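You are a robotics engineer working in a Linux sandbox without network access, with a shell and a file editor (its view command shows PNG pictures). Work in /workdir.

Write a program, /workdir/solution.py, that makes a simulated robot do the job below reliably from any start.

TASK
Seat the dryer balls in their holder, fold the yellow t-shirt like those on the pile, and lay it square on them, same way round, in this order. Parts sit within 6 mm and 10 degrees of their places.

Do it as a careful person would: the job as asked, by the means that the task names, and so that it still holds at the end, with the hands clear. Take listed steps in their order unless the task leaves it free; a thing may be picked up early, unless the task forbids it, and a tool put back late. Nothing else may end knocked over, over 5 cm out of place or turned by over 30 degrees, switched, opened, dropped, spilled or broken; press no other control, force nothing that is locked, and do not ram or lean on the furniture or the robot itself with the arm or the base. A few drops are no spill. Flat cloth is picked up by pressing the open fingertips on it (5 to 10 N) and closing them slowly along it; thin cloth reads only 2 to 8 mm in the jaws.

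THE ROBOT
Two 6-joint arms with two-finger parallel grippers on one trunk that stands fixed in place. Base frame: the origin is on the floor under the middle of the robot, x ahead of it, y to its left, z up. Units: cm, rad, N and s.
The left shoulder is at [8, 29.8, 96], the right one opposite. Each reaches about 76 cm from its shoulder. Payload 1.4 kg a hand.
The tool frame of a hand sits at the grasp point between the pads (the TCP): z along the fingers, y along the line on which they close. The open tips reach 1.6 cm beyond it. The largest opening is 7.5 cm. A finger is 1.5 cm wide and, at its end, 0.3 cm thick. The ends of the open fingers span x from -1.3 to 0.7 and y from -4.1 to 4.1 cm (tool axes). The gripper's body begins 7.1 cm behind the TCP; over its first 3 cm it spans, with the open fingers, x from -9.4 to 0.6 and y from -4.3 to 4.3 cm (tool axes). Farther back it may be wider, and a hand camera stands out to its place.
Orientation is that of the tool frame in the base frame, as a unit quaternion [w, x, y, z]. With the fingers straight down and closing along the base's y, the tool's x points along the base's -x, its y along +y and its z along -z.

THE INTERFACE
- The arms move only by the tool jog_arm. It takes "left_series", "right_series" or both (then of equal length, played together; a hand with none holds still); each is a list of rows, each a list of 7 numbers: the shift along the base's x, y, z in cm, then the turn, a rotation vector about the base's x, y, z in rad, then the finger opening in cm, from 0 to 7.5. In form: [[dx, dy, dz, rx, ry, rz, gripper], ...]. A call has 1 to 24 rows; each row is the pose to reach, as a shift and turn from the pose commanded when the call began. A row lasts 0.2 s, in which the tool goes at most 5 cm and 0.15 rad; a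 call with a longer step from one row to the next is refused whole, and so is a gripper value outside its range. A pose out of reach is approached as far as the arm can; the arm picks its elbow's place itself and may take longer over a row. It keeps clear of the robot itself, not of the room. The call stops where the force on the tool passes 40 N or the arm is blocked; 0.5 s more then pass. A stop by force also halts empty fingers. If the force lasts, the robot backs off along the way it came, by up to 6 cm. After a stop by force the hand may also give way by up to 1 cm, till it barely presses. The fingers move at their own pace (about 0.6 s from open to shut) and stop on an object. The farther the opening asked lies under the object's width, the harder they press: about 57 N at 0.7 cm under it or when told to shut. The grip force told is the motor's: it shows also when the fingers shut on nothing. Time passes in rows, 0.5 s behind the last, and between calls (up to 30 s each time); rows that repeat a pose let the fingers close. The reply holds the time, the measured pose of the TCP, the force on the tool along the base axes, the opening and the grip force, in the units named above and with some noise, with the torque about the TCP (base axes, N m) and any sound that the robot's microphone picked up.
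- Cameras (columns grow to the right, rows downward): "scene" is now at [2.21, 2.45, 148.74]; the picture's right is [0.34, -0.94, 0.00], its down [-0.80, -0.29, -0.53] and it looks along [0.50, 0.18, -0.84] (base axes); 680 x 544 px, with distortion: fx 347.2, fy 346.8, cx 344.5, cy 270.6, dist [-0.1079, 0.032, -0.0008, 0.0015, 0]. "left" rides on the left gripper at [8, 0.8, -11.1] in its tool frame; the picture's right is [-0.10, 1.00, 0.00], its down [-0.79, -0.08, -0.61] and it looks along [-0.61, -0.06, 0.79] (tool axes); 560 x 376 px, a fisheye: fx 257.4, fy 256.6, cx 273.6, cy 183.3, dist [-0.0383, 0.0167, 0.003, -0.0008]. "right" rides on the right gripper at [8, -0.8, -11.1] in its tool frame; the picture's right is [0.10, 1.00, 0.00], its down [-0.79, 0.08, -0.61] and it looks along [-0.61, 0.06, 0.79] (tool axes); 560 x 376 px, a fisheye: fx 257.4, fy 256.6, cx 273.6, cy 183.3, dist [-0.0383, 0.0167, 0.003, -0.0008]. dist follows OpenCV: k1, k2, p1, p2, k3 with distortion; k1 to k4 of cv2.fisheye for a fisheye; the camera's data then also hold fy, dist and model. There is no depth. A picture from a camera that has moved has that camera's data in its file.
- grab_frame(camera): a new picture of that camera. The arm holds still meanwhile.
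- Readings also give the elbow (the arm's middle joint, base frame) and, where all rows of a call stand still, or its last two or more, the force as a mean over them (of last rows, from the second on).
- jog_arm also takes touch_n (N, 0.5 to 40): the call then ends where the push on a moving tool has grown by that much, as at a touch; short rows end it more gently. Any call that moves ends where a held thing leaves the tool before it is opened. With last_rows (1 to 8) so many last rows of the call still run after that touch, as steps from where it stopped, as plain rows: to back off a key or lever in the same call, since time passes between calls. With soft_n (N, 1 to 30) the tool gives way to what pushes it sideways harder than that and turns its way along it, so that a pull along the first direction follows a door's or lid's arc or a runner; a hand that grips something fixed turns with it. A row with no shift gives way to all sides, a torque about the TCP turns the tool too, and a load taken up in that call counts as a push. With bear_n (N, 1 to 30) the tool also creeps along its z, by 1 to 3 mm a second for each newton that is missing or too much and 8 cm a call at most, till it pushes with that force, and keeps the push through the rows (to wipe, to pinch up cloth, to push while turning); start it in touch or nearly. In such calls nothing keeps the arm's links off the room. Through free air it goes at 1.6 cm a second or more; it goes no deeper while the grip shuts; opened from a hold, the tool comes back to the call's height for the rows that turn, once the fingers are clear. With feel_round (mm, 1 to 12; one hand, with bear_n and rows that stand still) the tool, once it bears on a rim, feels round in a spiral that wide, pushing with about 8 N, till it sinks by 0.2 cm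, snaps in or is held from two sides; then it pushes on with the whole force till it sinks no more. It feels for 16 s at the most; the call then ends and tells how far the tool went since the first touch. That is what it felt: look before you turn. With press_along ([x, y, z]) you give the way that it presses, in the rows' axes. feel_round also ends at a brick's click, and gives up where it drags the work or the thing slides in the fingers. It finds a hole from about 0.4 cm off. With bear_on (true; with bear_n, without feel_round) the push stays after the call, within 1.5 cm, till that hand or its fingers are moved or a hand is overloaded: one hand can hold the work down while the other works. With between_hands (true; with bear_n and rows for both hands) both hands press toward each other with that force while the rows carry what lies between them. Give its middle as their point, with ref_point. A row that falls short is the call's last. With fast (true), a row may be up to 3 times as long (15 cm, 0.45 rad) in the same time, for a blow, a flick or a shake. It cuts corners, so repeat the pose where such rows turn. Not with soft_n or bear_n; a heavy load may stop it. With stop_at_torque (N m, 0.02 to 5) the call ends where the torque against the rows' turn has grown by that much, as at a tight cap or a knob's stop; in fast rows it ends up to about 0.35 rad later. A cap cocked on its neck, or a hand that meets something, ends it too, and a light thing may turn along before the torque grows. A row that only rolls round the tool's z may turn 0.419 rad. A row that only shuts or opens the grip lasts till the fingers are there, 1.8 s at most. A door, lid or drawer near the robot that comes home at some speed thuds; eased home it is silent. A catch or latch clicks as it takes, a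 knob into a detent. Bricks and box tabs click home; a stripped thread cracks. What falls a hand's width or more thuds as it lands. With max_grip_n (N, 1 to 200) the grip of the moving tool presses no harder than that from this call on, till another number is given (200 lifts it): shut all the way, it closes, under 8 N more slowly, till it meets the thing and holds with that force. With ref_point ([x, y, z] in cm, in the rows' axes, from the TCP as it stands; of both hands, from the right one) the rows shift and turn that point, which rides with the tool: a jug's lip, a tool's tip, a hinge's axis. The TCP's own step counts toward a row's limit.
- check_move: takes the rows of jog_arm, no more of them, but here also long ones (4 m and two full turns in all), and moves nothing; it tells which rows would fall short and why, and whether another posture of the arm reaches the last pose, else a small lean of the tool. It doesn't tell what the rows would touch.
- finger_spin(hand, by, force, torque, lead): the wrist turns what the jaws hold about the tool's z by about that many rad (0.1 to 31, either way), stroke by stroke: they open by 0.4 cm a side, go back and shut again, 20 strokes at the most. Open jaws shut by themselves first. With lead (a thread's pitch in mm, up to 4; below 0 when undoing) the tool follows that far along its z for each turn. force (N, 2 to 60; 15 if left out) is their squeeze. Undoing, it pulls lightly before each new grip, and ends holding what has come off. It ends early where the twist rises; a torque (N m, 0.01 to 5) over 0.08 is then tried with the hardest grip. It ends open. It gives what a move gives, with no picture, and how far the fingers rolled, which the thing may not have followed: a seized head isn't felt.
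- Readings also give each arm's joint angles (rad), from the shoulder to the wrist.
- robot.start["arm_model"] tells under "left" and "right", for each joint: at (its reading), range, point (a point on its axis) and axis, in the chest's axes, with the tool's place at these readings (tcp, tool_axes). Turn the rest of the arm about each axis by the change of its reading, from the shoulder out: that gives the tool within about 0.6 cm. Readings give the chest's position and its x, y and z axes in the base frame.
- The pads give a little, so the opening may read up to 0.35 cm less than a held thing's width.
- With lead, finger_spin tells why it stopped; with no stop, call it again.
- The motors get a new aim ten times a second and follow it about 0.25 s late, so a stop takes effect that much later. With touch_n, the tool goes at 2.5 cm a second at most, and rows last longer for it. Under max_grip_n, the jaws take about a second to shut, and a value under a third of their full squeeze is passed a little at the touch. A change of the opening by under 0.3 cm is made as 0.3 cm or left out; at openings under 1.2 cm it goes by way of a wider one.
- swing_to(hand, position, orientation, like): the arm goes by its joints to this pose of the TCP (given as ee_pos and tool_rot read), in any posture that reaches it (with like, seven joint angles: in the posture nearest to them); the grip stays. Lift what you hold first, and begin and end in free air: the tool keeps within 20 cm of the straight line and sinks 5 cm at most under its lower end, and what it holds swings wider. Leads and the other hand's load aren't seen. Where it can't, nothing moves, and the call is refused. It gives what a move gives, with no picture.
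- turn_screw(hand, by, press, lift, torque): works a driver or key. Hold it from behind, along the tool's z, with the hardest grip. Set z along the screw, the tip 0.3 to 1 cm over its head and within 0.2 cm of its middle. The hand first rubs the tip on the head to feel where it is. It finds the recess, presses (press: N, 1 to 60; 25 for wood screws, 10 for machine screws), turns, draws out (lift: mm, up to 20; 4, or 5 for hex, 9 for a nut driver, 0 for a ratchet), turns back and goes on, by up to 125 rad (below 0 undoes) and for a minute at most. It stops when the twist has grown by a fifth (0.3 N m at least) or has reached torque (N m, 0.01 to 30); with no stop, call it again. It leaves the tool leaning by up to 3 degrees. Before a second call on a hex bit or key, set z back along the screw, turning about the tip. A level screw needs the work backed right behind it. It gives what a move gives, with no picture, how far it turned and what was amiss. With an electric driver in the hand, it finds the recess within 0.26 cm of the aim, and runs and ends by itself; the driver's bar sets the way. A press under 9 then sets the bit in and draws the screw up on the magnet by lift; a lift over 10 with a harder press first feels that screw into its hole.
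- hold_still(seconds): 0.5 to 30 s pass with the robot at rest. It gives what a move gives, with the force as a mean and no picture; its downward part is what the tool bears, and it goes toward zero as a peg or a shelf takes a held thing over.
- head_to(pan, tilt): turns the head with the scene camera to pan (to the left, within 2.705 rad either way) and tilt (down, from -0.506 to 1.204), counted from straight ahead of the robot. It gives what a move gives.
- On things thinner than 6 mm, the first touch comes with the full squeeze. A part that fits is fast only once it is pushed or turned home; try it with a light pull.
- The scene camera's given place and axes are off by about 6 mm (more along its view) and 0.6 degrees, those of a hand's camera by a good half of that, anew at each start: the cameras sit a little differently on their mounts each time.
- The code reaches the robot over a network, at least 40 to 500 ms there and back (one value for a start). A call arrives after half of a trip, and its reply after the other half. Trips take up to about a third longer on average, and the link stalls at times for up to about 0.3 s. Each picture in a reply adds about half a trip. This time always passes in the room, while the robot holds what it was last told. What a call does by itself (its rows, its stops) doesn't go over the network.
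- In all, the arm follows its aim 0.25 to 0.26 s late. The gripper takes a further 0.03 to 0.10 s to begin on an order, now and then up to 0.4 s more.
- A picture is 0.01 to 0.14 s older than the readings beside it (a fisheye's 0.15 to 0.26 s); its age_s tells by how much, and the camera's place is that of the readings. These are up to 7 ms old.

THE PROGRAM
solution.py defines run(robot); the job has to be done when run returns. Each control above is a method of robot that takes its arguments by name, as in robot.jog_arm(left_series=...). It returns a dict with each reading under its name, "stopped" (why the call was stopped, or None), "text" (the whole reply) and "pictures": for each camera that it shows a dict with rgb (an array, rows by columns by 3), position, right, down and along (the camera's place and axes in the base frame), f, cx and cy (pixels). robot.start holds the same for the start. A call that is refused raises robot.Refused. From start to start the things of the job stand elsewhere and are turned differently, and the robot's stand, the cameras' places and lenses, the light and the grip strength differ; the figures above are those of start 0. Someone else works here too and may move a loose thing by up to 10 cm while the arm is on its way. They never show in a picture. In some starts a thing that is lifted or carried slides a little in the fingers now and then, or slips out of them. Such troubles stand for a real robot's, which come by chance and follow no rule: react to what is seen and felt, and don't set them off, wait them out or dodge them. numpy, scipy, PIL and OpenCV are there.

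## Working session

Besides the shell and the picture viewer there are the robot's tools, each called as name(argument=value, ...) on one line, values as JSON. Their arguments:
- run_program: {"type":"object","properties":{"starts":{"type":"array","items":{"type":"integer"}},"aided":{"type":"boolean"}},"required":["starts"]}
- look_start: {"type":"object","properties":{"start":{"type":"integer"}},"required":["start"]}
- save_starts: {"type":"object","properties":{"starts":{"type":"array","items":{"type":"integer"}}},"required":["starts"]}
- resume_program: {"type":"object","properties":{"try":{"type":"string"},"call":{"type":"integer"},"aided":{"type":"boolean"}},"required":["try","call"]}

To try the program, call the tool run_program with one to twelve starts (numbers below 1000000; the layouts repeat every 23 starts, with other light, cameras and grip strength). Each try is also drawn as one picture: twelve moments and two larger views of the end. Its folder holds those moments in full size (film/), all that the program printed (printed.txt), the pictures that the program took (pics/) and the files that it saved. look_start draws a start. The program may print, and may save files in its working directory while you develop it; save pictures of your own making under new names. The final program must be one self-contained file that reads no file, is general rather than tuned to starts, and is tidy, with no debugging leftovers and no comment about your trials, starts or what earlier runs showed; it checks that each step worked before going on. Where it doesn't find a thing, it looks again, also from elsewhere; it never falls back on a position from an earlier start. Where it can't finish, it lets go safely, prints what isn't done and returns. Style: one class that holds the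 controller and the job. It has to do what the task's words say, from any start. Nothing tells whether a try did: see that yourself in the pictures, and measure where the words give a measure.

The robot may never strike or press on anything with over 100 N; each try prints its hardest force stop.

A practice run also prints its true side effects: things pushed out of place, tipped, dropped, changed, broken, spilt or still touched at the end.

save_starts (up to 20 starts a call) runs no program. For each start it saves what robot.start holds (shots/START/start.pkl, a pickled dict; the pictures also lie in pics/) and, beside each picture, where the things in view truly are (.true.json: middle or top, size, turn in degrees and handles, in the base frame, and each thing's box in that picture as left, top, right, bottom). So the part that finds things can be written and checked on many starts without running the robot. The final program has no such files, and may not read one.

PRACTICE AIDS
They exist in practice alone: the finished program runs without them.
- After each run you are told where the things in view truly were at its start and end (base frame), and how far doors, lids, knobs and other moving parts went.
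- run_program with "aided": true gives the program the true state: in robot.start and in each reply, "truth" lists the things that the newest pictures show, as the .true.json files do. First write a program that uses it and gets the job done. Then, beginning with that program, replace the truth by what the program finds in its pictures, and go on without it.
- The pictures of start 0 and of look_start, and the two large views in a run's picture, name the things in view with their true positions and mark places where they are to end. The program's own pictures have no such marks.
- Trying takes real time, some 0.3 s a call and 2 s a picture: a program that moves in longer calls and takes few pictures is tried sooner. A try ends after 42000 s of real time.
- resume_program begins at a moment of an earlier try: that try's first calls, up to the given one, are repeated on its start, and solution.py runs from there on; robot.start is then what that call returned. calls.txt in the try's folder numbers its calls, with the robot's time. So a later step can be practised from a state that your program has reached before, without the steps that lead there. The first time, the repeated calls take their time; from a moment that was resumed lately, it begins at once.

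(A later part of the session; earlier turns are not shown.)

```bash
cd /workdir; cat src/c_see.py
```

```text
    # ------------------------------------------------------------------ seeing

    def look(self):
        """A new picture from the scene camera."""
        reply = self.robot.grab_frame(camera='scene')
        self.scene = develop(reply['pictures']['scene'])
        self.things = reply.get('truth') or []  #DBG

    def look_from(self, hand):
        """A new picture from a hand's camera, with the gripper and the lens's rim blanked out."""
        picture = self.robot.grab_frame(camera=hand)['pictures'][hand]
        rot, half = self.rot(hand), self.opening(hand) / 2
        tcp = self.tip(hand) - rot.apply(TIP)
        hidden = cv2.dilate((picture['rgb'].max(2) < 8).astype(np.uint8), np.ones((9, 9)))
        hidden[250:] = 1
        for side in (1, -1):
            finger = [(x, side * (half + y), 2.0) for x in (-1, 0.6) for y in (-0.45, 0.7)]
            finger += [(x, side * (half + y), -5) for x in (-3, 0.8) for y in (-0.4, 3.4)]
            corners = project(picture, tcp + rot.apply(finger)).astype(np.int32)
            cv2.fillConvexPoly(hidden, cv2.convexHull(corners), 1)
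        return develop(picture, hidden > 0)

    def search(self, finder, what):
        """What finder makes of the scene; where it finds nothing, the head turns and looks again."""
        found = finder()
        for pan in (0.0, -0.45, 0.45):
            if found is not None:
                break
            self.park(*HANDS)
            self.now = self.robot.head_to(pan=pan, tilt=HEAD_TILT)
            self.look()
            found = finder()
            self.now = self.robot.head_to(pan=0.0, tilt=HEAD_TILT)
        if found is None:
            raise RuntimeError(f'I cannot find {what}')
        return found

    def search_beside(self, hand, finder, what):
        """Searches for a thing that the hand may hide. It moves aside only then: a wall may be near."""
        found = finder()
        if hand not in self.wide and (found is None or SIDE[hand] * found.centre[1] > 38):
            self.wide.add(hand)
            self.park(hand)
            self.look()
            found = None
        return found or self.search(finder, what)

    def find_table(self):
        """The x of the table's front edge."""
        colour, xy = from_above(self.scene, 'colour', (12, -25), (55, 25), TABLE, 0.2)
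        light = np.median(np.nan_to_num(colour[..., 2], nan=-2), axis=1)
        rise = (light[6:] - light[:-6]) * (light[6:] > -0.3)
        return xy[rise.argmax() + 3, 0, 0] if rise.max() > 0.3 else None

    def patches(self, layer, z, gap):
        """The patches of one colour on the table, each as its points, the largest first."""
        values, xy = from_above(self.scene, layer, (self.edge - 1, -95),
                                (self.edge + TABLE_DEPTH, 85), z, 0.25)
        mask = ndimage.binary_opening(values > 0.5)
        labels, count = ndimage.label(ndimage.binary_dilation(mask, iterations=gap))
        return sorted((xy[mask & (labels == k + 1)] for k in range(count)), key=len, reverse=True)

    @staticmethod
    def fit_pose(score, centre, yaw, span, turn):
        """The centre and yaw near the given ones that score best, found from coarse to fine."""
        for half, step, swing in ((span, 0.4, turn), (0.4, 0.1, turn / 5)):
            centres = centre + grid(half, step)
            yaws = yaw + np.linspace(-swing, swing, 9)
            scores = np.array([score(centres, y) for y in yaws])
            i, j = np.unravel_index(scores.argmax(), scores.shape)
            centre, yaw = centres[j], yaws[i]
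        return SimpleNamespace(centre=centre, yaw=yaw, score=scores.max())

    @staticmethod
    def contrast(picture, layer, centres, yaw, points, normals, z, width=0.3):
        """For each centre, how much more of the layer lies inside each edge point than outside."""
        sides = []
        for offset in (-width, width):
            xy = centres[:, None] + placed(points + offset * normals, 0, yaw)
            sides.append(sample(picture, layer, level(xy, z)))
        return sides[0] - sides[1]

    def fit_holder(self, picture, centre, yaw, span, turn):
        """The holder's pose, by its outline and the rims of its empty cups."""
        long, wide = HOLDER_HALF
        edge = [((a, s * wide), (0, s)) for s in (1, -1) for a in np.linspace(-9.3, 9.3, 14)]
        edge += [((s * long, b), (s, 0)) for s in (1, -1) for b in np.linspace(-3, 3, 8)]
        points, normals = np.array(edge, float).transpose(1, 0, 2)
        sight = picture['position'][:2] - placed(points, centre, yaw)
        z = np.where((placed(normals, 0, yaw) * sight).sum(1) > 0, TABLE, HOLDER_TOP)
        spokes = np.array([toward(a) for a in range(0, 360, 24)] * 3)
        rims = spokes * CUP_RADIUS + np.repeat(CUPS, 15, axis=0)

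        def score(centres, angle):
            outline = self.contrast(picture, 'wood', centres, angle, points, normals, z)
            cups = self.contrast(picture, 'colour', centres, angle, rims, spokes, HOLDER_TOP)
            shade = np.clip(-cups[..., 2], -0.1, 0.4) * (abs(cups[..., 0]) < 0.12)
            return (np.nansum(outline, 1) + np.nansum(shade, 1)) / len(points)

        return self.fit_pose(score, centre, yaw, span, turn)

    def find_holder(self):
        fits = []
        for points in self.patches('wood', HOLDER_TOP, 5):
            if 40 < len(points) / 16 < 260:
                axis = np.linalg.eigh(np.cov(points.T))[1][:, 1]
                fits.append(self.fit_holder(self.scene, points.mean(0), heading(axis), 3.2, 10))
        best = max(fits, key=lambda fit: fit.score, default=None)
        if best is None or best.score < 0.3:
            return None
        best.cups = placed(CUPS, best.centre, best.yaw)
        wood = sample(self.scene, 'wood', level(best.cups[:, None] + grid(1, 0.5), SEATED_Z))
        best.empty = [k for k in range(len(CUPS)) if wood[k].mean() > 0.5]
        return best

    def holder_in_view(self, picture):
        """The holder as the left hand's camera sees it, or None if it is not where it stood."""
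        centre = self.holder.centre + self.shift_of('left')
        best = max((self.fit_holder(picture, start, self.holder.yaw, 3.2, 8)
                    for start in placed(CUPS, centre, self.holder.yaw)), key=lambda fit: fit.score)
        note('  holder seen', best.centre - centre, best.yaw - self.holder.yaw, best.score)  #DBG
        return best if best.score > 0.2 and norm(best.centre - centre) < 3.2 else None

    def find_pile(self):
        """The pose of the pile's top shirt; its yaw points to the collar."""
        patches = self.patches('red', PILE_TOP - 1.1, 3)
        if not patches or len(patches[0]) / 16 < 200:
            return None
        corners = np.array(FOLDED_OUTLINE + [(a, -b) for a, b in FOLDED_OUTLINE[-2::-1]], float)
        points, normals = [], []
        for a, b in zip(corners, corners[1:]):
            count = int(np.ceil(norm(b - a)))
            points += [a + (b - a) * (k + 0.5) / count for k in range(count)]
            normals += [-perp(unit(b - a))] * count
        points, normals = np.array(points), np.array(normals)
        spokes = np.array([toward(a) for a in range(120, 241, 15)])

        def score(centres, angle):
            outline = self.contrast(self.scene, 'red', centres, angle, points, normals, PILE_TOP - 1.1, 0.4)
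            neck = self.contrast(self.scene, 'colour', centres, angle, vec(8, 0) + 4.2 * spokes, spokes,
                                 PILE_TOP - 1.1, 0.7)
            shade = np.clip(-neck[..., 0] - neck[..., 2], -0.12, 0.12)
            return np.nansum(outline, 1) / len(points) + 1.5 * np.nansum(shade, 1) / len(spokes)

        best = max((self.fit_pose(score, patches[0].mean(0), yaw, 1.6, 15) for yaw in range(0, 360, 30)),
                   key=lambda fit: fit.score)
        best.yaw = wrap(best.yaw)
        return best if best.score > 0.5 else None

    @staticmethod
    def roundness(picture, centres, band=0.14, full=0.3):
        """For each centre, how well a grey ball there explains the picture (0 to 1)."""
        sight = unit(centres - picture['position'])
        first = unit(np.cross(sight, [0, 1, 0]))
        angles = np.linspace(0, 2 * np.pi, 20, endpoint=False)[:, None]
        ring = first[:, None] * np.cos(angles) + np.cross(sight, first)[:, None] * np.sin(angles)
        core, inner, outer = (sample(picture, 'colour', centres[:, None] + ring * k * BALL_RADIUS)
                              for k in (0.55, 1 - band, 1 + band))
        step = np.minimum(norm(outer - inner) / full, 1) - 0.3 * np.minimum(norm(inner - core) / 0.6, 1)
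        grey = (norm(inner[..., :2]) < 0.17) & (core[..., 2] > -1.6) & (inner[..., 2] < 0)
        return np.where(np.isnan(step), 0.25, step * grey).mean(1)

    def find_loose_balls(self):
        """The middles of the balls that lie on the table, at most one for each empty cup."""
        colour, xy = from_above(self.scene, 'colour', (self.edge, -85),
                                (self.edge + TABLE_DEPTH, 85), BALL_Z, 0.4)
        shade = colour[..., 2]
        spots = xy[(norm(colour[..., :2]) < 0.15) & (shade < -0.15) & (shade > -1.2)]
        spots = spots[norm(spots[:, None] - self.holder.cups).min(1) > 3]
        scores = self.roundness(self.scene, level(spots, BALL_Z))
        balls = []
        self.ball_scores = []  #DBG
        while len(balls) < len(self.holder.empty) and scores.max(initial=0) > (0.76 if balls else 0.55):
            near = level(spots[scores.argmax()] + grid(0.4, 0.1), BALL_Z)
            fine = self.roundness(self.scene, near)
            weight = np.maximum(fine - fine.max() + 0.05, 0)
            balls.append(weight @ near / weight.sum())
            self.ball_scores.append(round(float(scores.max()), 2))  #DBG
            scores[norm(spots - balls[-1][:2]) < 4] = 0
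        self.ball_rest = scores.max(initial=0)  #DBG
        return balls or None

    def ball_in_view(self, picture, place):
        """The middle of a ball near the place, by its direction and apparent size; or None."""
        spots = place + level(grid(3.6, 0.3), 0)
        scores = self.roundness(picture, spots)
        if scores.max() < 0.5:
            note('  no ball', scores.max())  #DBG
            return None
        rays = spots[scores.argmax()] + level(grid(0.6, 0.1), 0) - picture['position']
        centres = (picture['position'] + rays * np.linspace(0.9, 1.1, 17)[:, None, None]).reshape(-1, 3)
        best = centres[self.roundness(picture, centres, 0.04, 0.6).argmax()]
        note('  ball seen', spots[scores.argmax()] - place, scores.max(), 'fine', best - place)  #DBG
        return best

    def find_shirt(self, z=TABLE + 0.4):
        """The yellow shirt as it appears on the level z: points, outline, area and depth map."""
        step, low = 0.2, vec(self.edge - 8, -90)
        values, xy = from_above(self.scene, 'yellow', low, (self.edge + TABLE_DEPTH + 4, 60), z, step)
        mask = cv2.morphologyEx((values > 0.5).astype(np.uint8), cv2.MORPH_OPEN, np.ones((3, 3)))
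        contours = cv2.findContours(mask, cv2.RETR_EXTERNAL, cv2.CHAIN_APPROX_NONE)[0]
        contour = max(contours, key=cv2.contourArea, default=None)
        if contour is None or cv2.contourArea(contour) * step ** 2 < 100:
            return None
        mask = cv2.drawContours(mask * 0, [contour], -1, 1, -1) > 0
        depth = (ndimage.distance_transform_edt(mask) - ndimage.distance_transform_edt(~mask)) * step
        return SimpleNamespace(points=xy[mask], outline=low + contour[:, 0, ::-1] * step, z=z, low=low,
                               step=step, xy=xy, depth=depth, area=mask.sum() * step ** 2)

    def look_at_shirt(self, z=TABLE + 0.4):
        self.look()
        self.shirt = self.search(lambda: self.find_shirt(z), 'the yellow t-shirt')
        note('LOOK', self.now['t'], round(time.time() - self.t0), 'area', round(self.shirt.area), [(t['centre'], t['own_corners'], t['neck']) for t in self.things if 'yellow' in t['name']])  #DBG

    def depth_in_shirt(self, points):
        """How far inside the shirt's outline the points lie (below zero: outside)."""
        cells = np.moveaxis((points - self.shirt.low) / self.shirt.step, -1, 0)
        return ndimage.map_coordinates(self.shirt.depth, cells, order=1, mode='nearest')

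    def seen_shift(self, hand):
        """How far from its place in the scene picture a touching hand's camera sees the shirt's edge."""
        picture, tip, guess = self.look_from(hand), self.tip(hand), self.shift_of(hand)
        yellow, xy = from_above(picture, 'yellow', tip[:2] - 6.5, tip[:2] + 6.5, tip[2], 0.1)
        lit = sample(picture, 'colour', level(xy, tip[2]))[..., 2] > -1.3
        cloth = ndimage.binary_opening(yellow > 0.5)
        bare = ndimage.binary_opening((yellow < 0.5) & lit, iterations=2)
        edge = xy[cloth & ndimage.binary_dilation(bare, iterations=2) & (norm(xy - tip[:2]) < 6.5)]
        if len(edge) < 40:
            note('  shift', hand, 'no edge')  #DBG
            return None
        offsets = grid(3, 0.1)
        misfit = abs(self.depth_in_shirt(edge[::len(edge) // 60 + 1] - guess - offsets[:, None]) - 0.2)
        cost = np.minimum(misfit, 0.8).mean(1) + 0.025 * (offsets ** 2).sum(1)
        note('  shift', hand, guess, '+', offsets[cost.argmin()], 'n', len(edge), 'cost', cost.min())  #DBG
        return guess + offsets[cost.argmin()] if cost.min() < 0.45 else None

    def shirt_edge(self, frame):
        """Points round the shirt's outline in the frame, and the outward normal at each."""
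        outline = ndimage.gaussian_filter1d(self.in_frame(frame, self.shirt.outline), 3, axis=0, mode='wrap')
        along = unit(np.roll(outline, -3, 0) - np.roll(outline, 3, 0))
        normals = along[:, ::-1] * (1, -1)
        return outline[::5], normals[::5] * np.sign((normals * outline).sum())

    def inside(self, point, depth):
        """The nearest point that lies that deep inside the shirt's outline."""
        deep = self.shirt.xy[self.shirt.depth > min(depth, self.shirt.depth.max() / 2)]
        return deep[norm(deep - point).argmin()]

    @staticmethod
    def outermost(points, direction, band=0.4):
        """The middle of those points that reach farthest in the direction."""
        extent = points @ unit(direction)
        return points[extent > extent.max() - band].mean(0)

    def heap_ends(self):
        """The heap's two protruding ends: a pointed one (sleeve) and a blunt one (collar)."""
        centre = self.shirt.points.mean(0)
        rays = self.shirt.outline - centre
        angles = np.round(heading(rays.T)).astype(int) % 360
        radius = np.zeros(360)
        np.maximum.at(radius, angles, norm(rays))
        radius = ndimage.maximum_filter1d(radius, 3, mode='wrap')
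        pointed, blunt = (ndimage.gaussian_filter1d(radius, s, mode='wrap') for s in (3, 7))
        blunt -= 0.5 * ndimage.gaussian_filter1d(radius, 25, mode='wrap')
        collar, gap = max(itertools.product(range(360), range(110, 150)),
                          key=lambda c: blunt[c[0]] + pointed[c[0] - c[1]])
        return [centre + toward(a) * radius[a] for a in (collar - gap, collar)]

    def shirt_frame(self, yaw=180.0):
        """Axes of the shirt: a runs from the middle of the hem to the collar, b across it."""
        points, best = self.shirt.points, None
        for angle in yaw + np.arange(-30, 31.0):
            a, b = points @ toward(angle), points @ perp(toward(angle))
            hem = np.percentile(a, 0.5) - 0.15
            body = b[a < hem + 16]
            low, high = np.percentile(body, [0.7, 99.3]) + vec(-0.15, 0.15)
            fill = len(body) * self.shirt.step ** 2 / (16 * (high - low))
            if best is None or fill > best.fill:
                best = SimpleNamespace(origin=placed((hem, (low + high) / 2), 0, angle), yaw=angle,
                                       width=high - low, length=a.max() - 0.2 - hem, fill=fill)
        note('  frame', best.origin, best.yaw, 'W', best.width, 'L', best.length, 'fill', best.fill)  #DBG
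        return best

    @staticmethod
    def in_frame(frame, points):
        return placed(points - frame.origin, 0, -frame.yaw)

    def yellow_in(self, frame):
        """Looks, and returns a and b of all that is yellow, though an arm may cut the shirt in parts."""
        self.look()
        yellow, xy = from_above(self.scene, 'yellow', frame.origin - (45, 32), frame.origin + (10, 32),
                                TABLE + 0.6, 0.2)
        return self.in_frame(frame, xy[ndimage.binary_opening(yellow > 0.5)]).T

    def fold_line(self, frame, hand):
        """How far the edge on the hand's side is from the middle at the hem and, drawn on, at the sleeve."""
        a, b = self.yellow_in(frame)
        stations = np.arange(1.5, 25)
        reach = np.array([(-SIDE[hand] * b[abs(a - s) < 0.5]).max(initial=0) for s in stations])
        beside = placed(np.c_[stations, -SIDE[hand] * (reach + 1)], frame.origin, frame.yaw)
        clear = (sample(self.scene, 'colour', level(beside, TABLE))[:, 2] > -0.55) & (reach > 4.5)
        clear[1:] &= np.diff(reach) > -1.2
        count = np.argmin(np.r_[clear, False]) - 1
        note('  line', hand, count, reach[::2], count > 9 and np.polyval(np.polyfit(stations[2:count], reach[2:count], 1), 26))  #DBG
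        if count < 10:
            return None
        return vec(reach[:3].mean(), np.polyval(np.polyfit(stations[2:count], reach[2:count], 1), 26))

    def fit_on_pile(self, shape):
        """Looks, and returns the pose of a folded shirt with that outline on the pile."""
        def score(centres, yaw):
            return np.nanmean(self.contrast(self.scene, 'yellow', centres, yaw, *shape, PILE_TOP + 1.2, 0.7), 1)

        self.look()
        return self.fit_pose(score, self.pile.centre, self.pile.yaw, 6, 24)

    def packet_frame(self, yaw):
        """The smallest rectangle round the folded shirt, its yaw near the given one."""
        outline = self.shirt.outline
        yaw = min(yaw + np.arange(-35, 36.0), key=lambda y: np.ptp(placed(outline, 0, -y), axis=0).prod())
        local = placed(outline, 0, -yaw)
        length, width = np.ptp(local, axis=0)
        centre = placed((local.min(0) + local.max(0)) / 2, 0, yaw)
        note('  packet', centre, yaw, 'L', length, 'W', width, 'fill', self.shirt.area / length / width)  #DBG
        return SimpleNamespace(origin=centre, yaw=yaw, length=length, width=width)
```

```bash
cd /workdir; cat src/d_job.py
```

```text
    # ------------------------------------------------------------------ the dryer balls

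    def survey(self):
        """Finds the table, the holder and the pile."""
        self.park(*HANDS)
        self.look()
        self.edge = self.edge or self.search(self.find_table, 'the table')
        self.holder = self.search_beside('left', self.find_holder, 'the ball holder')
        self.pile = self.search_beside('right', self.find_pile, 'the pile')
        block = placed(grid(1, 0.125) * HOLDER_HALF, self.holder.centre, self.holder.yaw)
        stack = placed(grid(1, 0.25) * (9.5, 8.8), self.pile.centre, self.pile.yaw)
        self.obstacles = np.r_[level(block, SEATED_Z + BALL_RADIUS), level(stack, PILE_TOP)]
        note('SURVEY', self.now['t'], round(time.time() - self.t0), 'edge', self.edge, 'holder', self.holder.centre, self.holder.yaw, self.holder.score, 'pile', self.pile.centre, self.pile.yaw, self.pile.score)  #DBG

    def seat_balls(self):
        """Fills the holder's cups, looking at the table anew before each ball."""
        for _ in range(14):
            self.survey()
            if not self.holder.empty:
                return
            if self.holds_ball('left') or self.fetch_ball():
                self.seat_ball(max(self.holder.empty, key=lambda k: distance('left', self.holder.cups[k])))
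        raise RuntimeError('the balls do not stay in their holder')

    def fetch_ball(self):
        """Takes a loose ball in the left hand, or brings it nearer with the right one."""
        balls = self.search(self.find_loose_balls, 'a loose dryer ball')
        ball = min(balls, key=lambda b: distance('left', b))
        shirt = self.find_shirt(TABLE + 1)
        clutter = np.concatenate([self.obstacles[:, :2], *([] if shirt is None else [shirt.points[::20]]),
                                  *(b[:2] + grid(2, 2) for b in balls if b is not ball)])
        note('BALL', ball, 'of', len(balls), 'cups', self.holder.empty, self.ball_scores, self.ball_rest)  #DBG
        if distance('left', ball) < 56:
            return self.take_ball('left', ball, clutter)
        if self.take_ball('right', ball, clutter):
            spots = vec(self.edge + 22, 0) + grid(14, 2)
            room = norm(spots[:, None] - clutter).min(1)
            cost = np.maximum(distance('left', spots), distance('right', spots)) + 5 * np.maximum(0, 8 - room)
            place = at(spots[cost.argmin()] + self.shift_of('right'), BALL_Z + 0.1)
            rot = self.grip_rot('right', place, azimuth('right', place))
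            self.move({'right': self.travel('right', at(place, 86), rot)})
            self.set_ball_down('right', place, rot)
        return False

    @staticmethod
    def grip_rot(hand, place, yaw):
        rot = within_reach(hand, place - UP, orient(yaw))
        if rot is None:
            raise RuntimeError('a ball or its place is out of reach')
        return rot

    def holds_ball(self, hand):
        return self.aim[hand][2] == BALL_GRIP and self.opening(hand) > BALL_GRIP + 0.2

    def take_ball(self, hand, ball, clutter):
        """Grips the ball, with the fingers clear of the clutter round it, and lifts it."""
        def crowding(yaw):
            fingers = ball[:2] + np.outer([4.1, -4.1], perp(toward(yaw)))
            return 30 * max(0, 2.5 - norm(fingers[:, None] - clutter).min())

        facing = azimuth(hand, ball)
        yaw = min(facing + np.arange(-90, 91, 15), key=lambda y: crowding(y) + 0.2 * abs(y - facing))
        place = ball + at(self.shift_of(hand), 0)
        rot = self.grip_rot(hand, place, yaw)
        self.move({hand: self.travel(hand, place + 11 * UP, rot, 7.5) + [self.pose(hand, place + 5 * UP, rot)]})
        seen = self.ball_in_view(self.look_from(hand), place)
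        if seen is None:
            return False
        if norm(seen - place) < 3:
            self.learn_shift(hand, (seen - ball)[:2])
        tip = seen + rot.apply(BALL_TO_TIP)
        if not self.move({hand: [self.pose(hand, tip + 4 * UP, rot), self.pose(hand, tip, rot, None, 1.5)]}):
            return False
        note('  at ball', hand, self.tip(hand), 'want', tip, 'yaw', yaw - facing, 'tilt', tilt_of(rot), self.now[hand + '_contact_force'])  #DBG
        self.move({hand: [(tip, None, None)] + [(tip + 0.1 * k * UP, None, BALL_GRIP) for k in (1, 0, 1, 0)]
                   + [self.pose(hand, at(tip, 86), rot)]})
        note('  holding', self.opening(hand), self.now[hand + '_grip_force'])  #DBG
        return self.holds_ball(hand)

    def seat_ball(self, index):
        """Takes the ball over a cup, looks from the hand where the holder is, and sets the ball in."""
        cup = self.holder.cups[index] + self.shift_of('left')
        facing = azimuth('left', cup)
        askew = (self.holder.yaw - facing + 90) % 180 - 90
        rot = self.grip_rot('left', at(cup, BALL_Z), facing + askew - np.clip(askew, -35, 35))
        self.move({'left': self.travel('left', at(cup, 86), rot) + [self.pose('left', at(cup, 81), rot)]})
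        seen = self.holder_in_view(self.look_from('left')) if self.holds_ball('left') else None
        if seen is not None:
            self.set_ball_down('left', at(placed(CUPS[index], seen.centre, seen.yaw), SEATED_Z + 0.4), rot)

    def set_ball_down(self, hand, centre, rot):
        tip = centre + rot.apply(BALL_TO_TIP)
        self.move({hand: [self.pose(hand, tip + 3.5 * UP, rot), self.pose(hand, tip, rot, None, 1.2)]}, free=False)
        note('  down', self.tip(hand), 'want', tip, 'tilt', tilt_of(rot), self.now[hand + '_contact_force'], self.opening(hand))  #DBG
        self.move({hand: [(tip + 0.1 * k * UP, None, 6.5) for k in (1, 0, 1)]
                   + [self.pose(hand, at(tip, 86), rot, None, 3)]})

    # ------------------------------------------------------------------ spreading the shirt

    def choose_lane(self):
        """Where the shirt is to lie, collar toward the robot: the y of its middle, the x of its hem."""
        self.hem = np.clip(self.edge + 38.5, 63, max(69, self.edge + 33.5))
        self.front = max(self.edge + 3.5, 28)
        x, y = self.obstacles[:, :2].T
        half = np.interp(self.hem - x, [-8, -2, 10, 16], [0, 17, 17, 23])
        lanes = np.arange(-20, 16.0)
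        gaps = (abs(y - lanes[:, None]) - half).min(1)
        cost = 3 * np.maximum(0, 1.5 - gaps) + 0.3 * np.maximum(0, 5 - gaps) + 0.04 * lanes ** 2
        self.lane = lanes[cost.argmin()]
        note('LANE', self.lane, 'gap', gaps[cost.argmin()], 'hem', self.hem)  #DBG

    def turn_heap(self):
        """Slides the heap into the lane, its sleeve to the left and its collar to the right."""
        goal = vec(self.front + 12, self.lane)
        for _ in range(3):
            centre = self.shirt.points.mean(0)
            turn = (235 - heading(self.heap_ends()[1] - centre) + 90) % 360 - 90
            note('HEAP', centre, 'turn', turn, 'goal', goal)  #DBG
            if abs(turn) < 25 and norm(centre - goal) < 7:
                return
            hand = min(HANDS, key=lambda h: max(distance(h, centre), distance(h, goal)))
            ends = [at(point + self.shift_of(hand), TABLE + 2.4) for point in (centre, goal)]
            turn = np.clip(1.15 * turn, -190, 190)
            yaw = (azimuth(hand, ends[0]) + azimuth(hand, ends[1]) - turn) / 2
            tilt = max(tilt_of(self.grip_rot(hand, end, y)) for end, y in zip(ends, (yaw, yaw + turn)))
            path = []
            for slid, turned in ((0, 0), (0.3, 0.1), (0.55, 0.35), (0.8, 0.65), (1, 1)):
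                tip = ends[0] + slid * (ends[1] - ends[0])
                path.append(self.pose(hand, tip, leaning(tilt, azimuth(hand, tip)) * orient(yaw + turned * turn)))
            self.move({hand: self.travel(hand, ends[0] + 9 * UP, path[0][1], 7.5) + [(*path[0], 2.5)]})
            self.move({hand: path[1:] + [self.pose(hand, ends[1] + 9 * UP, path[-1][1])]})
            self.park(hand)
            self.look_at_shirt(TABLE + 1)

    def lay_out(self, spots, half, profile, yaws, away, width=3.5):
        """Lifts the shirt by two spots and lays it down along a profile of (x, z) in the lane."""
        routes = {}
        for hand, spot in zip(HANDS, spots):
            y = self.lane + SIDE[hand] * half
            routes[hand] = [at(spot, TABLE), at(spot, TABLE + 10)] + [vec(x, y, z) for x, z in profile]
        note('LAY', spots, half)  #DBG
        poses = self.grasp(routes, dict(zip(HANDS, yaws)), width=width, span=60)
        if poses is None:
            return False
        held = self.draw(poses, 0, None, 4.6)
        self.release(HANDS, {hand: (away[0], SIDE[hand] * away[1]) for hand in HANDS})
        return held

    def shake_out_heap(self):
        """Lifts the heap by its sleeve and collar, so that it falls open."""
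        self.look_at_shirt(TABLE + 1)
        self.turn_heap()
        sleeve, collar = self.heap_ends()
        spots = [self.inside(sleeve, 1.2), collar + 2 * unit(self.shirt.points.mean(0) - collar)]
        near = self.front
        far = min(near + 34, 67)
        profile = [(far - 7, 112), (far, 106), (0.44 * near + 0.56 * far, 86), (near, TABLE + 1.5)]
        return self.lay_out(spots, 9.5, profile, (30, 120), (-2, 2), width=4)

    def hang_by_sleeves(self, first):
        """Lifts the shirt by both sleeves and lays it down with the hem away from the robot."""
        outline = self.shirt.outline
        if first:
            beside = outline[norm(outline - self.outermost(outline, vec(-1.2, -1))) < 24]
            ends = [self.outermost(outline, vec(-1.2, 1)), self.outermost(beside, vec(0.3, -1))]
        else:
            ends = [self.outermost(outline, vec(-0.3, side)) for side in (1, -1)]
        near = self.front
        far = min(near + 29, 67)
        profile = [(far - 7, 107), (far, 102), (near + 16, 85), (near, TABLE + 1.3)]
        return self.lay_out([self.inside(end, 1.0) for end in ends], 19.5, profile, (-45, 45), (0, 2.5))

    def hang_by_hem(self, frame):
        """Lifts the shirt by the corners of its hem and draws it out flat, away from the robot."""
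        outline = self.shirt.outline[self.in_frame(frame, self.shirt.outline)[:, 0] < 9]
        spots = [self.inside(self.outermost(outline, toward(frame.yaw + 180 + 45 * side), 0.2), 1.1)
                 for side in (1, -1)]
        near = max(self.hem - 44, 20)
        profile = [(near + 2, 114), (near, 104 if near < self.edge - 2 else 110),
                   (self.hem - 30, 96), (self.hem - 14, 84), (self.hem - 1, TABLE + 1.3)]
        half = min(norm(spots[0] - spots[1]) / 2 + 0.2, SHIRT_WIDTH / 2 - 0.7)
        return self.lay_out(spots, half, profile, (-75, 75), (1.5, 0))

    def spread_shirt(self):
        """Brings the shirt from its heap to lying flat in the lane, and returns its frame."""
        last = None
        for _ in range(9):
            self.look_at_shirt()
            frame = self.shirt_frame()
            square_hem = frame.fill > 0.95 and abs(frame.width - SHIRT_WIDTH) < 2
            if square_hem and frame.length > SHIRT_LENGTH - 2.5 and self.shirt.area > 0.92 * SHIRT_AREA:
                if abs(frame.yaw - 180) < 12 and norm(frame.origin - (self.hem, self.lane)) < 6:
                    return frame
                self.hang_by_hem(frame)
            elif self.shirt.area < 0.4 * SHIRT_AREA:
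                last = 'heap' if self.shake_out_heap() else None
            elif last == 'sleeves':
                last = 'hem' if self.hang_by_hem(frame) else last
            else:
                last = 'sleeves' if self.hang_by_sleeves(first=last == 'heap') else last
        raise RuntimeError('the t-shirt does not come to lie flat')

    # ------------------------------------------------------------------ folding the shirt

    def side_edge(self, frame, hand, low, high):
        """How far the shirt reaches toward the hand's side between two distances from the hem."""
        a, b = self.in_frame(frame, self.shirt.points).T
        return (-SIDE[hand] * b[(a > low) & (a < high)]).max(initial=0)

    def aim_at_collar(self, frame):
        """Turns the frame about the middle of the hem till it points between the collar's two tips."""
        outline = self.in_frame(frame, self.shirt.outline)
        neck = sum(self.outermost(outline, vec(1, side), 0.3) for side in (0.25, -0.25)) / 2
        note('  neck', neck)  #DBG
        frame.yaw += np.clip(heading(neck), -4, 4)

    def follow(self, frame, hand, edges):
        """Looks again and moves the frame along with the hem and with the hand's side of the shirt."""
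        self.look_at_shirt()
        a, b = self.in_frame(frame, self.shirt.points).T
        low, high = -SIDE[hand] * (self.side_marks(frame, hand) - edges)
        turn = np.clip((high - low) / 14, -0.1, 0.1)
        slid = np.percentile(a[abs(b) < 5], 0.5) - 0.15, low - 4 * turn
        frame.origin = placed(slid, frame.origin, frame.yaw)
        frame.yaw += np.degrees(turn)
        note('  edges', [(a, round(float(self.side_edge(frame, 'left', a - 1, a + 1)), 1), round(float(self.side_edge(frame, 'right', a - 1, a + 1)), 1)) for a in (2, 6, 10, 18, 26, 31)], 'slid', np.array(slid), np.degrees(turn))  #DBG

    def side_marks(self, frame, hand):
        return vec(self.side_edge(frame, hand, 3, 5), self.side_edge(frame, hand, 17, 19))

    def fold_side(self, frame, hand):
        """Draws the sleeve over the back and steers it till that side's fold lies straight and true."""
        mirror = vec(1, -SIDE[hand])
        outline = self.in_frame(frame, self.shirt.outline) * mirror
        cuff = self.outermost(outline[outline[:, 0] > 16], vec(0, 1), 0.9)
        spot = self.inside(placed(cuff * mirror, frame.origin, frame.yaw), 0.9)
        a, b = self.in_frame(frame, spot) * mirror
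        end = min(21.5 - b, 3)
        middle, radius = (b + end) / 2, (b - end) / 2
        route = [(a - t / 260, middle + radius * toward(t)[0], 0.8 + 0.9 * radius * toward(t)[1])
                 for t in (35, 80, 130)] + [(a - 0.7, end, 2.6), (a - 0.7, end, 2)]
        route = [at(spot, TABLE)] + [at(placed(point[:2] * mirror, frame.origin, frame.yaw), TABLE + point[2])
                                     for point in np.array(route)]
        turns = [leaning(tilt, 0) for tilt in (0, 7, 21, 35, 42, 42)]
        note('SLEEVE', hand, a, b)  #DBG
        poses = self.grasp({hand: route}, {hand: frame.yaw - 180}, turns, span=15)
        if poses is None:
            return
        held, moved = self.draw(poses, 0, -1, 3.2), np.zeros(2)
        for _ in range(6):
            line = self.fold_line(frame, hand) if held else None
            if line is None or (line - FOLD_LINE < (0.5, 0.4)).all():
                break
            at_hem, at_sleeve = np.maximum(line - FOLD_LINE, 0)
            step = np.clip((0.55 * at_hem - 0.2 * at_sleeve, 0.3 * at_hem - 1.8 * at_sleeve), (0, -2), (1.5, 0))
            moved = np.clip(moved + step, -8, 5)
            held = self.draw(poses, -2, -1, 1.2, placed(moved * mirror, 0, frame.yaw))
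        if held:
            self.draw(poses, -1, None, 1.2, placed(moved * mirror, 0, frame.yaw))
        note('  moved', moved)  #DBG
        self.release([hand], {hand: (0, -1.7 * SIDE[hand])})

    def fold_sides(self, frame):
        """Folds both sides in, so that a straight strip is left."""
        self.aim_at_collar(frame)
        for hand, other in (HANDS, HANDS[::-1]):
            anchor = self.side_marks(frame, other)
            for _ in range(3):
                if self.side_edge(frame, hand, 18, 32) > FOLD_LINE[1] + 4:
                    self.fold_side(frame, hand)
                    self.follow(frame, other, anchor)
            if self.side_edge(frame, hand, 18, 32) > FOLD_LINE[1] + 4:
                raise RuntimeError('a sleeve of the t-shirt does not fold in')

    def strip_frame(self):
        frame = self.packet_frame(180)
        frame.origin = placed((-frame.length / 2, 0), frame.origin, frame.yaw)
        return frame

    def shoulder_spots(self, frame):
        """Where to pinch the strip beside its collar."""
        outline = self.in_frame(frame, self.shirt.outline)
        top = outline[abs(outline[:, 0] - frame.length + 8) < 3, 1]
        middle = (top.min() + top.max()) / 2
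        return {hand: self.inside(placed((frame.length, middle - 8.2 * SIDE[hand]), frame.origin, frame.yaw), 1.3)
                for hand in HANDS}

    def push_strip(self, frame, way):
        """Presses on the strip and slides it that far away from the table's edge."""
        middle = placed((frame.length / 2, 0), frame.origin, frame.yaw)
        hand = min(HANDS, key=lambda h: distance(h, middle))
        start = at(middle + self.shift_of(hand), TABLE)
        end = start + vec(way, 0, 0)
        rot = self.grip_rot(hand, end, 0)
        note('PUSH', hand, start, way, tilt_of(rot))  #DBG
        self.move({hand: self.travel(hand, start + 8 * UP, rot, 7.5) + [(start + 3.5 * UP, rot, None, 3)]})
        self.touch_down({hand: start + 0.5 * UP})
        depth = self.tip(hand)[2] - TABLE - 0.8 * np.interp(distance(hand, start), *PRESS_DEPTH)
        self.move({hand: [(start + depth * UP, None, None, 0.7), (end + depth * UP, None, None, 1),
                          (end + 3 * UP, None, None, 1.5), self.pose(hand, end + 8 * UP, rot)]})
        self.park(hand)

    def fold_in_half(self, frame):
        """Lifts the strip by its shoulders, draws it nearer if need be, and lays them over on the hem."""
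        spots = self.shoulder_spots(frame)
        nearest = min(spot[0] for spot in spots.values())
        if nearest < self.edge + 2.7:
            return self.push_strip(frame, self.edge + 4 - nearest)
        grips = {hand: self.in_frame(frame, spot) for hand, spot in spots.items()}
        middle = np.mean(list(grips.values()), axis=0)
        reach = max(distance(hand, frame.origin + (0, 6.7 * SIDE[hand])) for hand in HANDS)
        pull = np.clip(1.1 * (reach - 63), 0, max(0, min(nearest - 22, frame.origin[0] - self.edge - 22)))
        routes = {}
        for hand, (start, b) in grips.items():
            end = pull + frame.length - start - OVERLAP
            centre, radius = (start + pull + end) / 2, (start + pull - end) / 2
            route = [(start, b, 0), (start + min(pull, 1.5) - 0.5, b, 4), (start + pull - 2.2, b, 8)]
            route += [(centre + radius * toward(t)[0], b - middle[1], 0.8 + 0.85 * radius * toward(t)[1])
                      for t in (60, 90, 120, 150)] + [(end, b - middle[1], 2.6)]
            routes[hand] = [at(placed(point[:2], frame.origin, frame.yaw), TABLE + point[2]) for point in route]
        note('HALF', frame.length, 'pull', pull, grips)  #DBG
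        poses = self.grasp(routes, {'left': -80, 'right': 80}, lean=25)
        if poses is None:
            return None
        if self.draw(poses, 0, 2, 3.5):
            a, b = self.yellow_in(frame)
            hem = np.percentile(a[abs(b) < 5], 0.5) - 0.15
            corners = np.percentile(b[a < hem + 4], (1, 99))
            note('  hem', hem - pull, corners)  #DBG
            offset = np.clip((hem - pull, corners.mean()), -3, 3)
            self.draw(poses, 2, None, 3.5, placed(offset, 0, frame.yaw))
        return self.release(HANDS, {hand: (2, 0) for hand in HANDS})

    def fold_shirt(self):
        self.choose_lane()
        self.fold_sides(self.spread_shirt())
        for _ in range(5):
            self.fold_in_half(self.strip_frame())
            self.look_at_shirt(TABLE + 0.8)
            if self.packet_frame(0).length < 26:
                return
        raise RuntimeError('the t-shirt does not fold in half')

    # ------------------------------------------------------------------ the pile

    def drag_onto_pile(self, packet):
        """Lifts the folded shirt by a corner of its fold and draws it onto the pile."""
        pile = self.pile
        spot = self.inside(placed((-packet.length / 2, -packet.width / 2), packet.origin, packet.yaw), 1.1)
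        goal = placed(self.in_frame(packet, spot), pile.centre, pile.yaw)
        back, first, turn = unit(pile.centre - goal), heading(spot - packet.origin), wrap(pile.yaw - packet.yaw)
        points, headings, gone = towing_path(
            spot, first, goal + 11 * back, first + turn,
            lambda p: (distance('right', p) < 73) & (p[:, 0] < self.edge + TABLE_DEPTH - 7))
        points[:, 0] = np.minimum(points[:, 0], self.edge + TABLE_DEPTH - 5)
        route = [at(spot, TABLE), *level(points, TABLE + np.interp(gone, [0, 6, 14], [8, 14, 18]))]
        route += [at(goal + k * back, PILE_TOP + z) for k, z in ((7.5, 10), (4.5, 6), (1.5, 2.8), (1.1, 1.6))]
        turns = [about_z(angle - first) for angle in (first, *headings)] + [about_z(turn)] * 4
        shape = self.shirt_edge(packet)
        note('DRAG', spot, goal, 'turn', turn)  #DBG
        poses = self.grasp({'right': route}, {'right': wrap(first + 90)}, turns, width=4)
        if poses is None:
            return False
        for k in (-7, -6, -5, -4, -2):  #DBG
            self.draw(poses, 0, k, 2.5); self.look(); poses = {'right': poses['right'][k:]}  #DBG
        held, moved = self.draw(poses, 0, -1, 2.5), np.zeros(2)
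        for _ in range(4):
            if not held:
                break
            seen = self.fit_on_pile(shape)
            off, askew = seen.centre - pile.centre, np.radians(wrap(seen.yaw - pile.yaw))
            short, aside = off @ back, 0.8 * PIVOT * askew - 0.5 * off @ perp(back)
            note('  watch', placed(off, 0, -pile.yaw), np.degrees(askew), seen.score, 'short', short, 'aside', aside)  #DBG
            if short < 0.5 and abs(aside) < 0.6:
                break
            moved += np.clip(aside, -2, 2) * perp(back) - np.clip(short, 0, 2.5) * back
            held = self.draw(poses, -2, -1, 1.5, moved)
        held = held and self.draw(poses, -1, None, 1.5, moved)
        self.release(['right'])
        return held

    def stack_shirt(self):
        for _ in range(3):
            self.survey()
            self.shirt = self.search(lambda: self.find_shirt(TABLE + 1.2), 'the folded t-shirt')
            if self.drag_onto_pile(self.packet_frame(0)):
                break
        self.park(*HANDS)
        self.look_at_shirt(PILE_TOP + 1.2)
        packet = self.packet_frame(self.pile.yaw)
        note('RESULT', placed(packet.origin - self.pile.centre, 0, -self.pile.yaw), packet.yaw - self.pile.yaw, packet.length, packet.width)  #DBG

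    # ------------------------------------------------------------------ the whole job

    def let_go(self):
        """Sets down what the hands still hold and takes them away."""
        for hand in HANDS:
            if self.holds_ball(hand):
                place = vec(self.edge + 8, 15 * SIDE[hand], BALL_Z + 0.1)
                rot = orient(azimuth(hand, place))
                self.move({hand: self.travel(hand, at(place, 86), rot)})
                self.set_ball_down(hand, place, rot)
        self.move({hand: [(None, None, 6.5)] * 3 for hand in HANDS})
        self.park(*HANDS)

    def run(self):
        steps = [('seat the dryer balls', self.seat_balls), ('fold the t-shirt', self.fold_shirt),
                 ('lay it on the pile', self.stack_shirt)]
        self.now = self.robot.head_to(pan=0.0, tilt=HEAD_TILT)
        steps = trial(self, steps)  #DBG
        for done, (_, step) in enumerate(steps):
            try:
                step()
            except (RuntimeError, self.robot.Refused) as trouble:
                self.let_go()
                print(f'Not done: {", ".join(name for name, _ in steps[done:])}; {trouble}.')
                note('FAILED', trouble)  #DBG
                return
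        print('Done.')


def trial(job, steps): return steps  #DBG
def run(robot):
    LaundryJob(robot).run()
```

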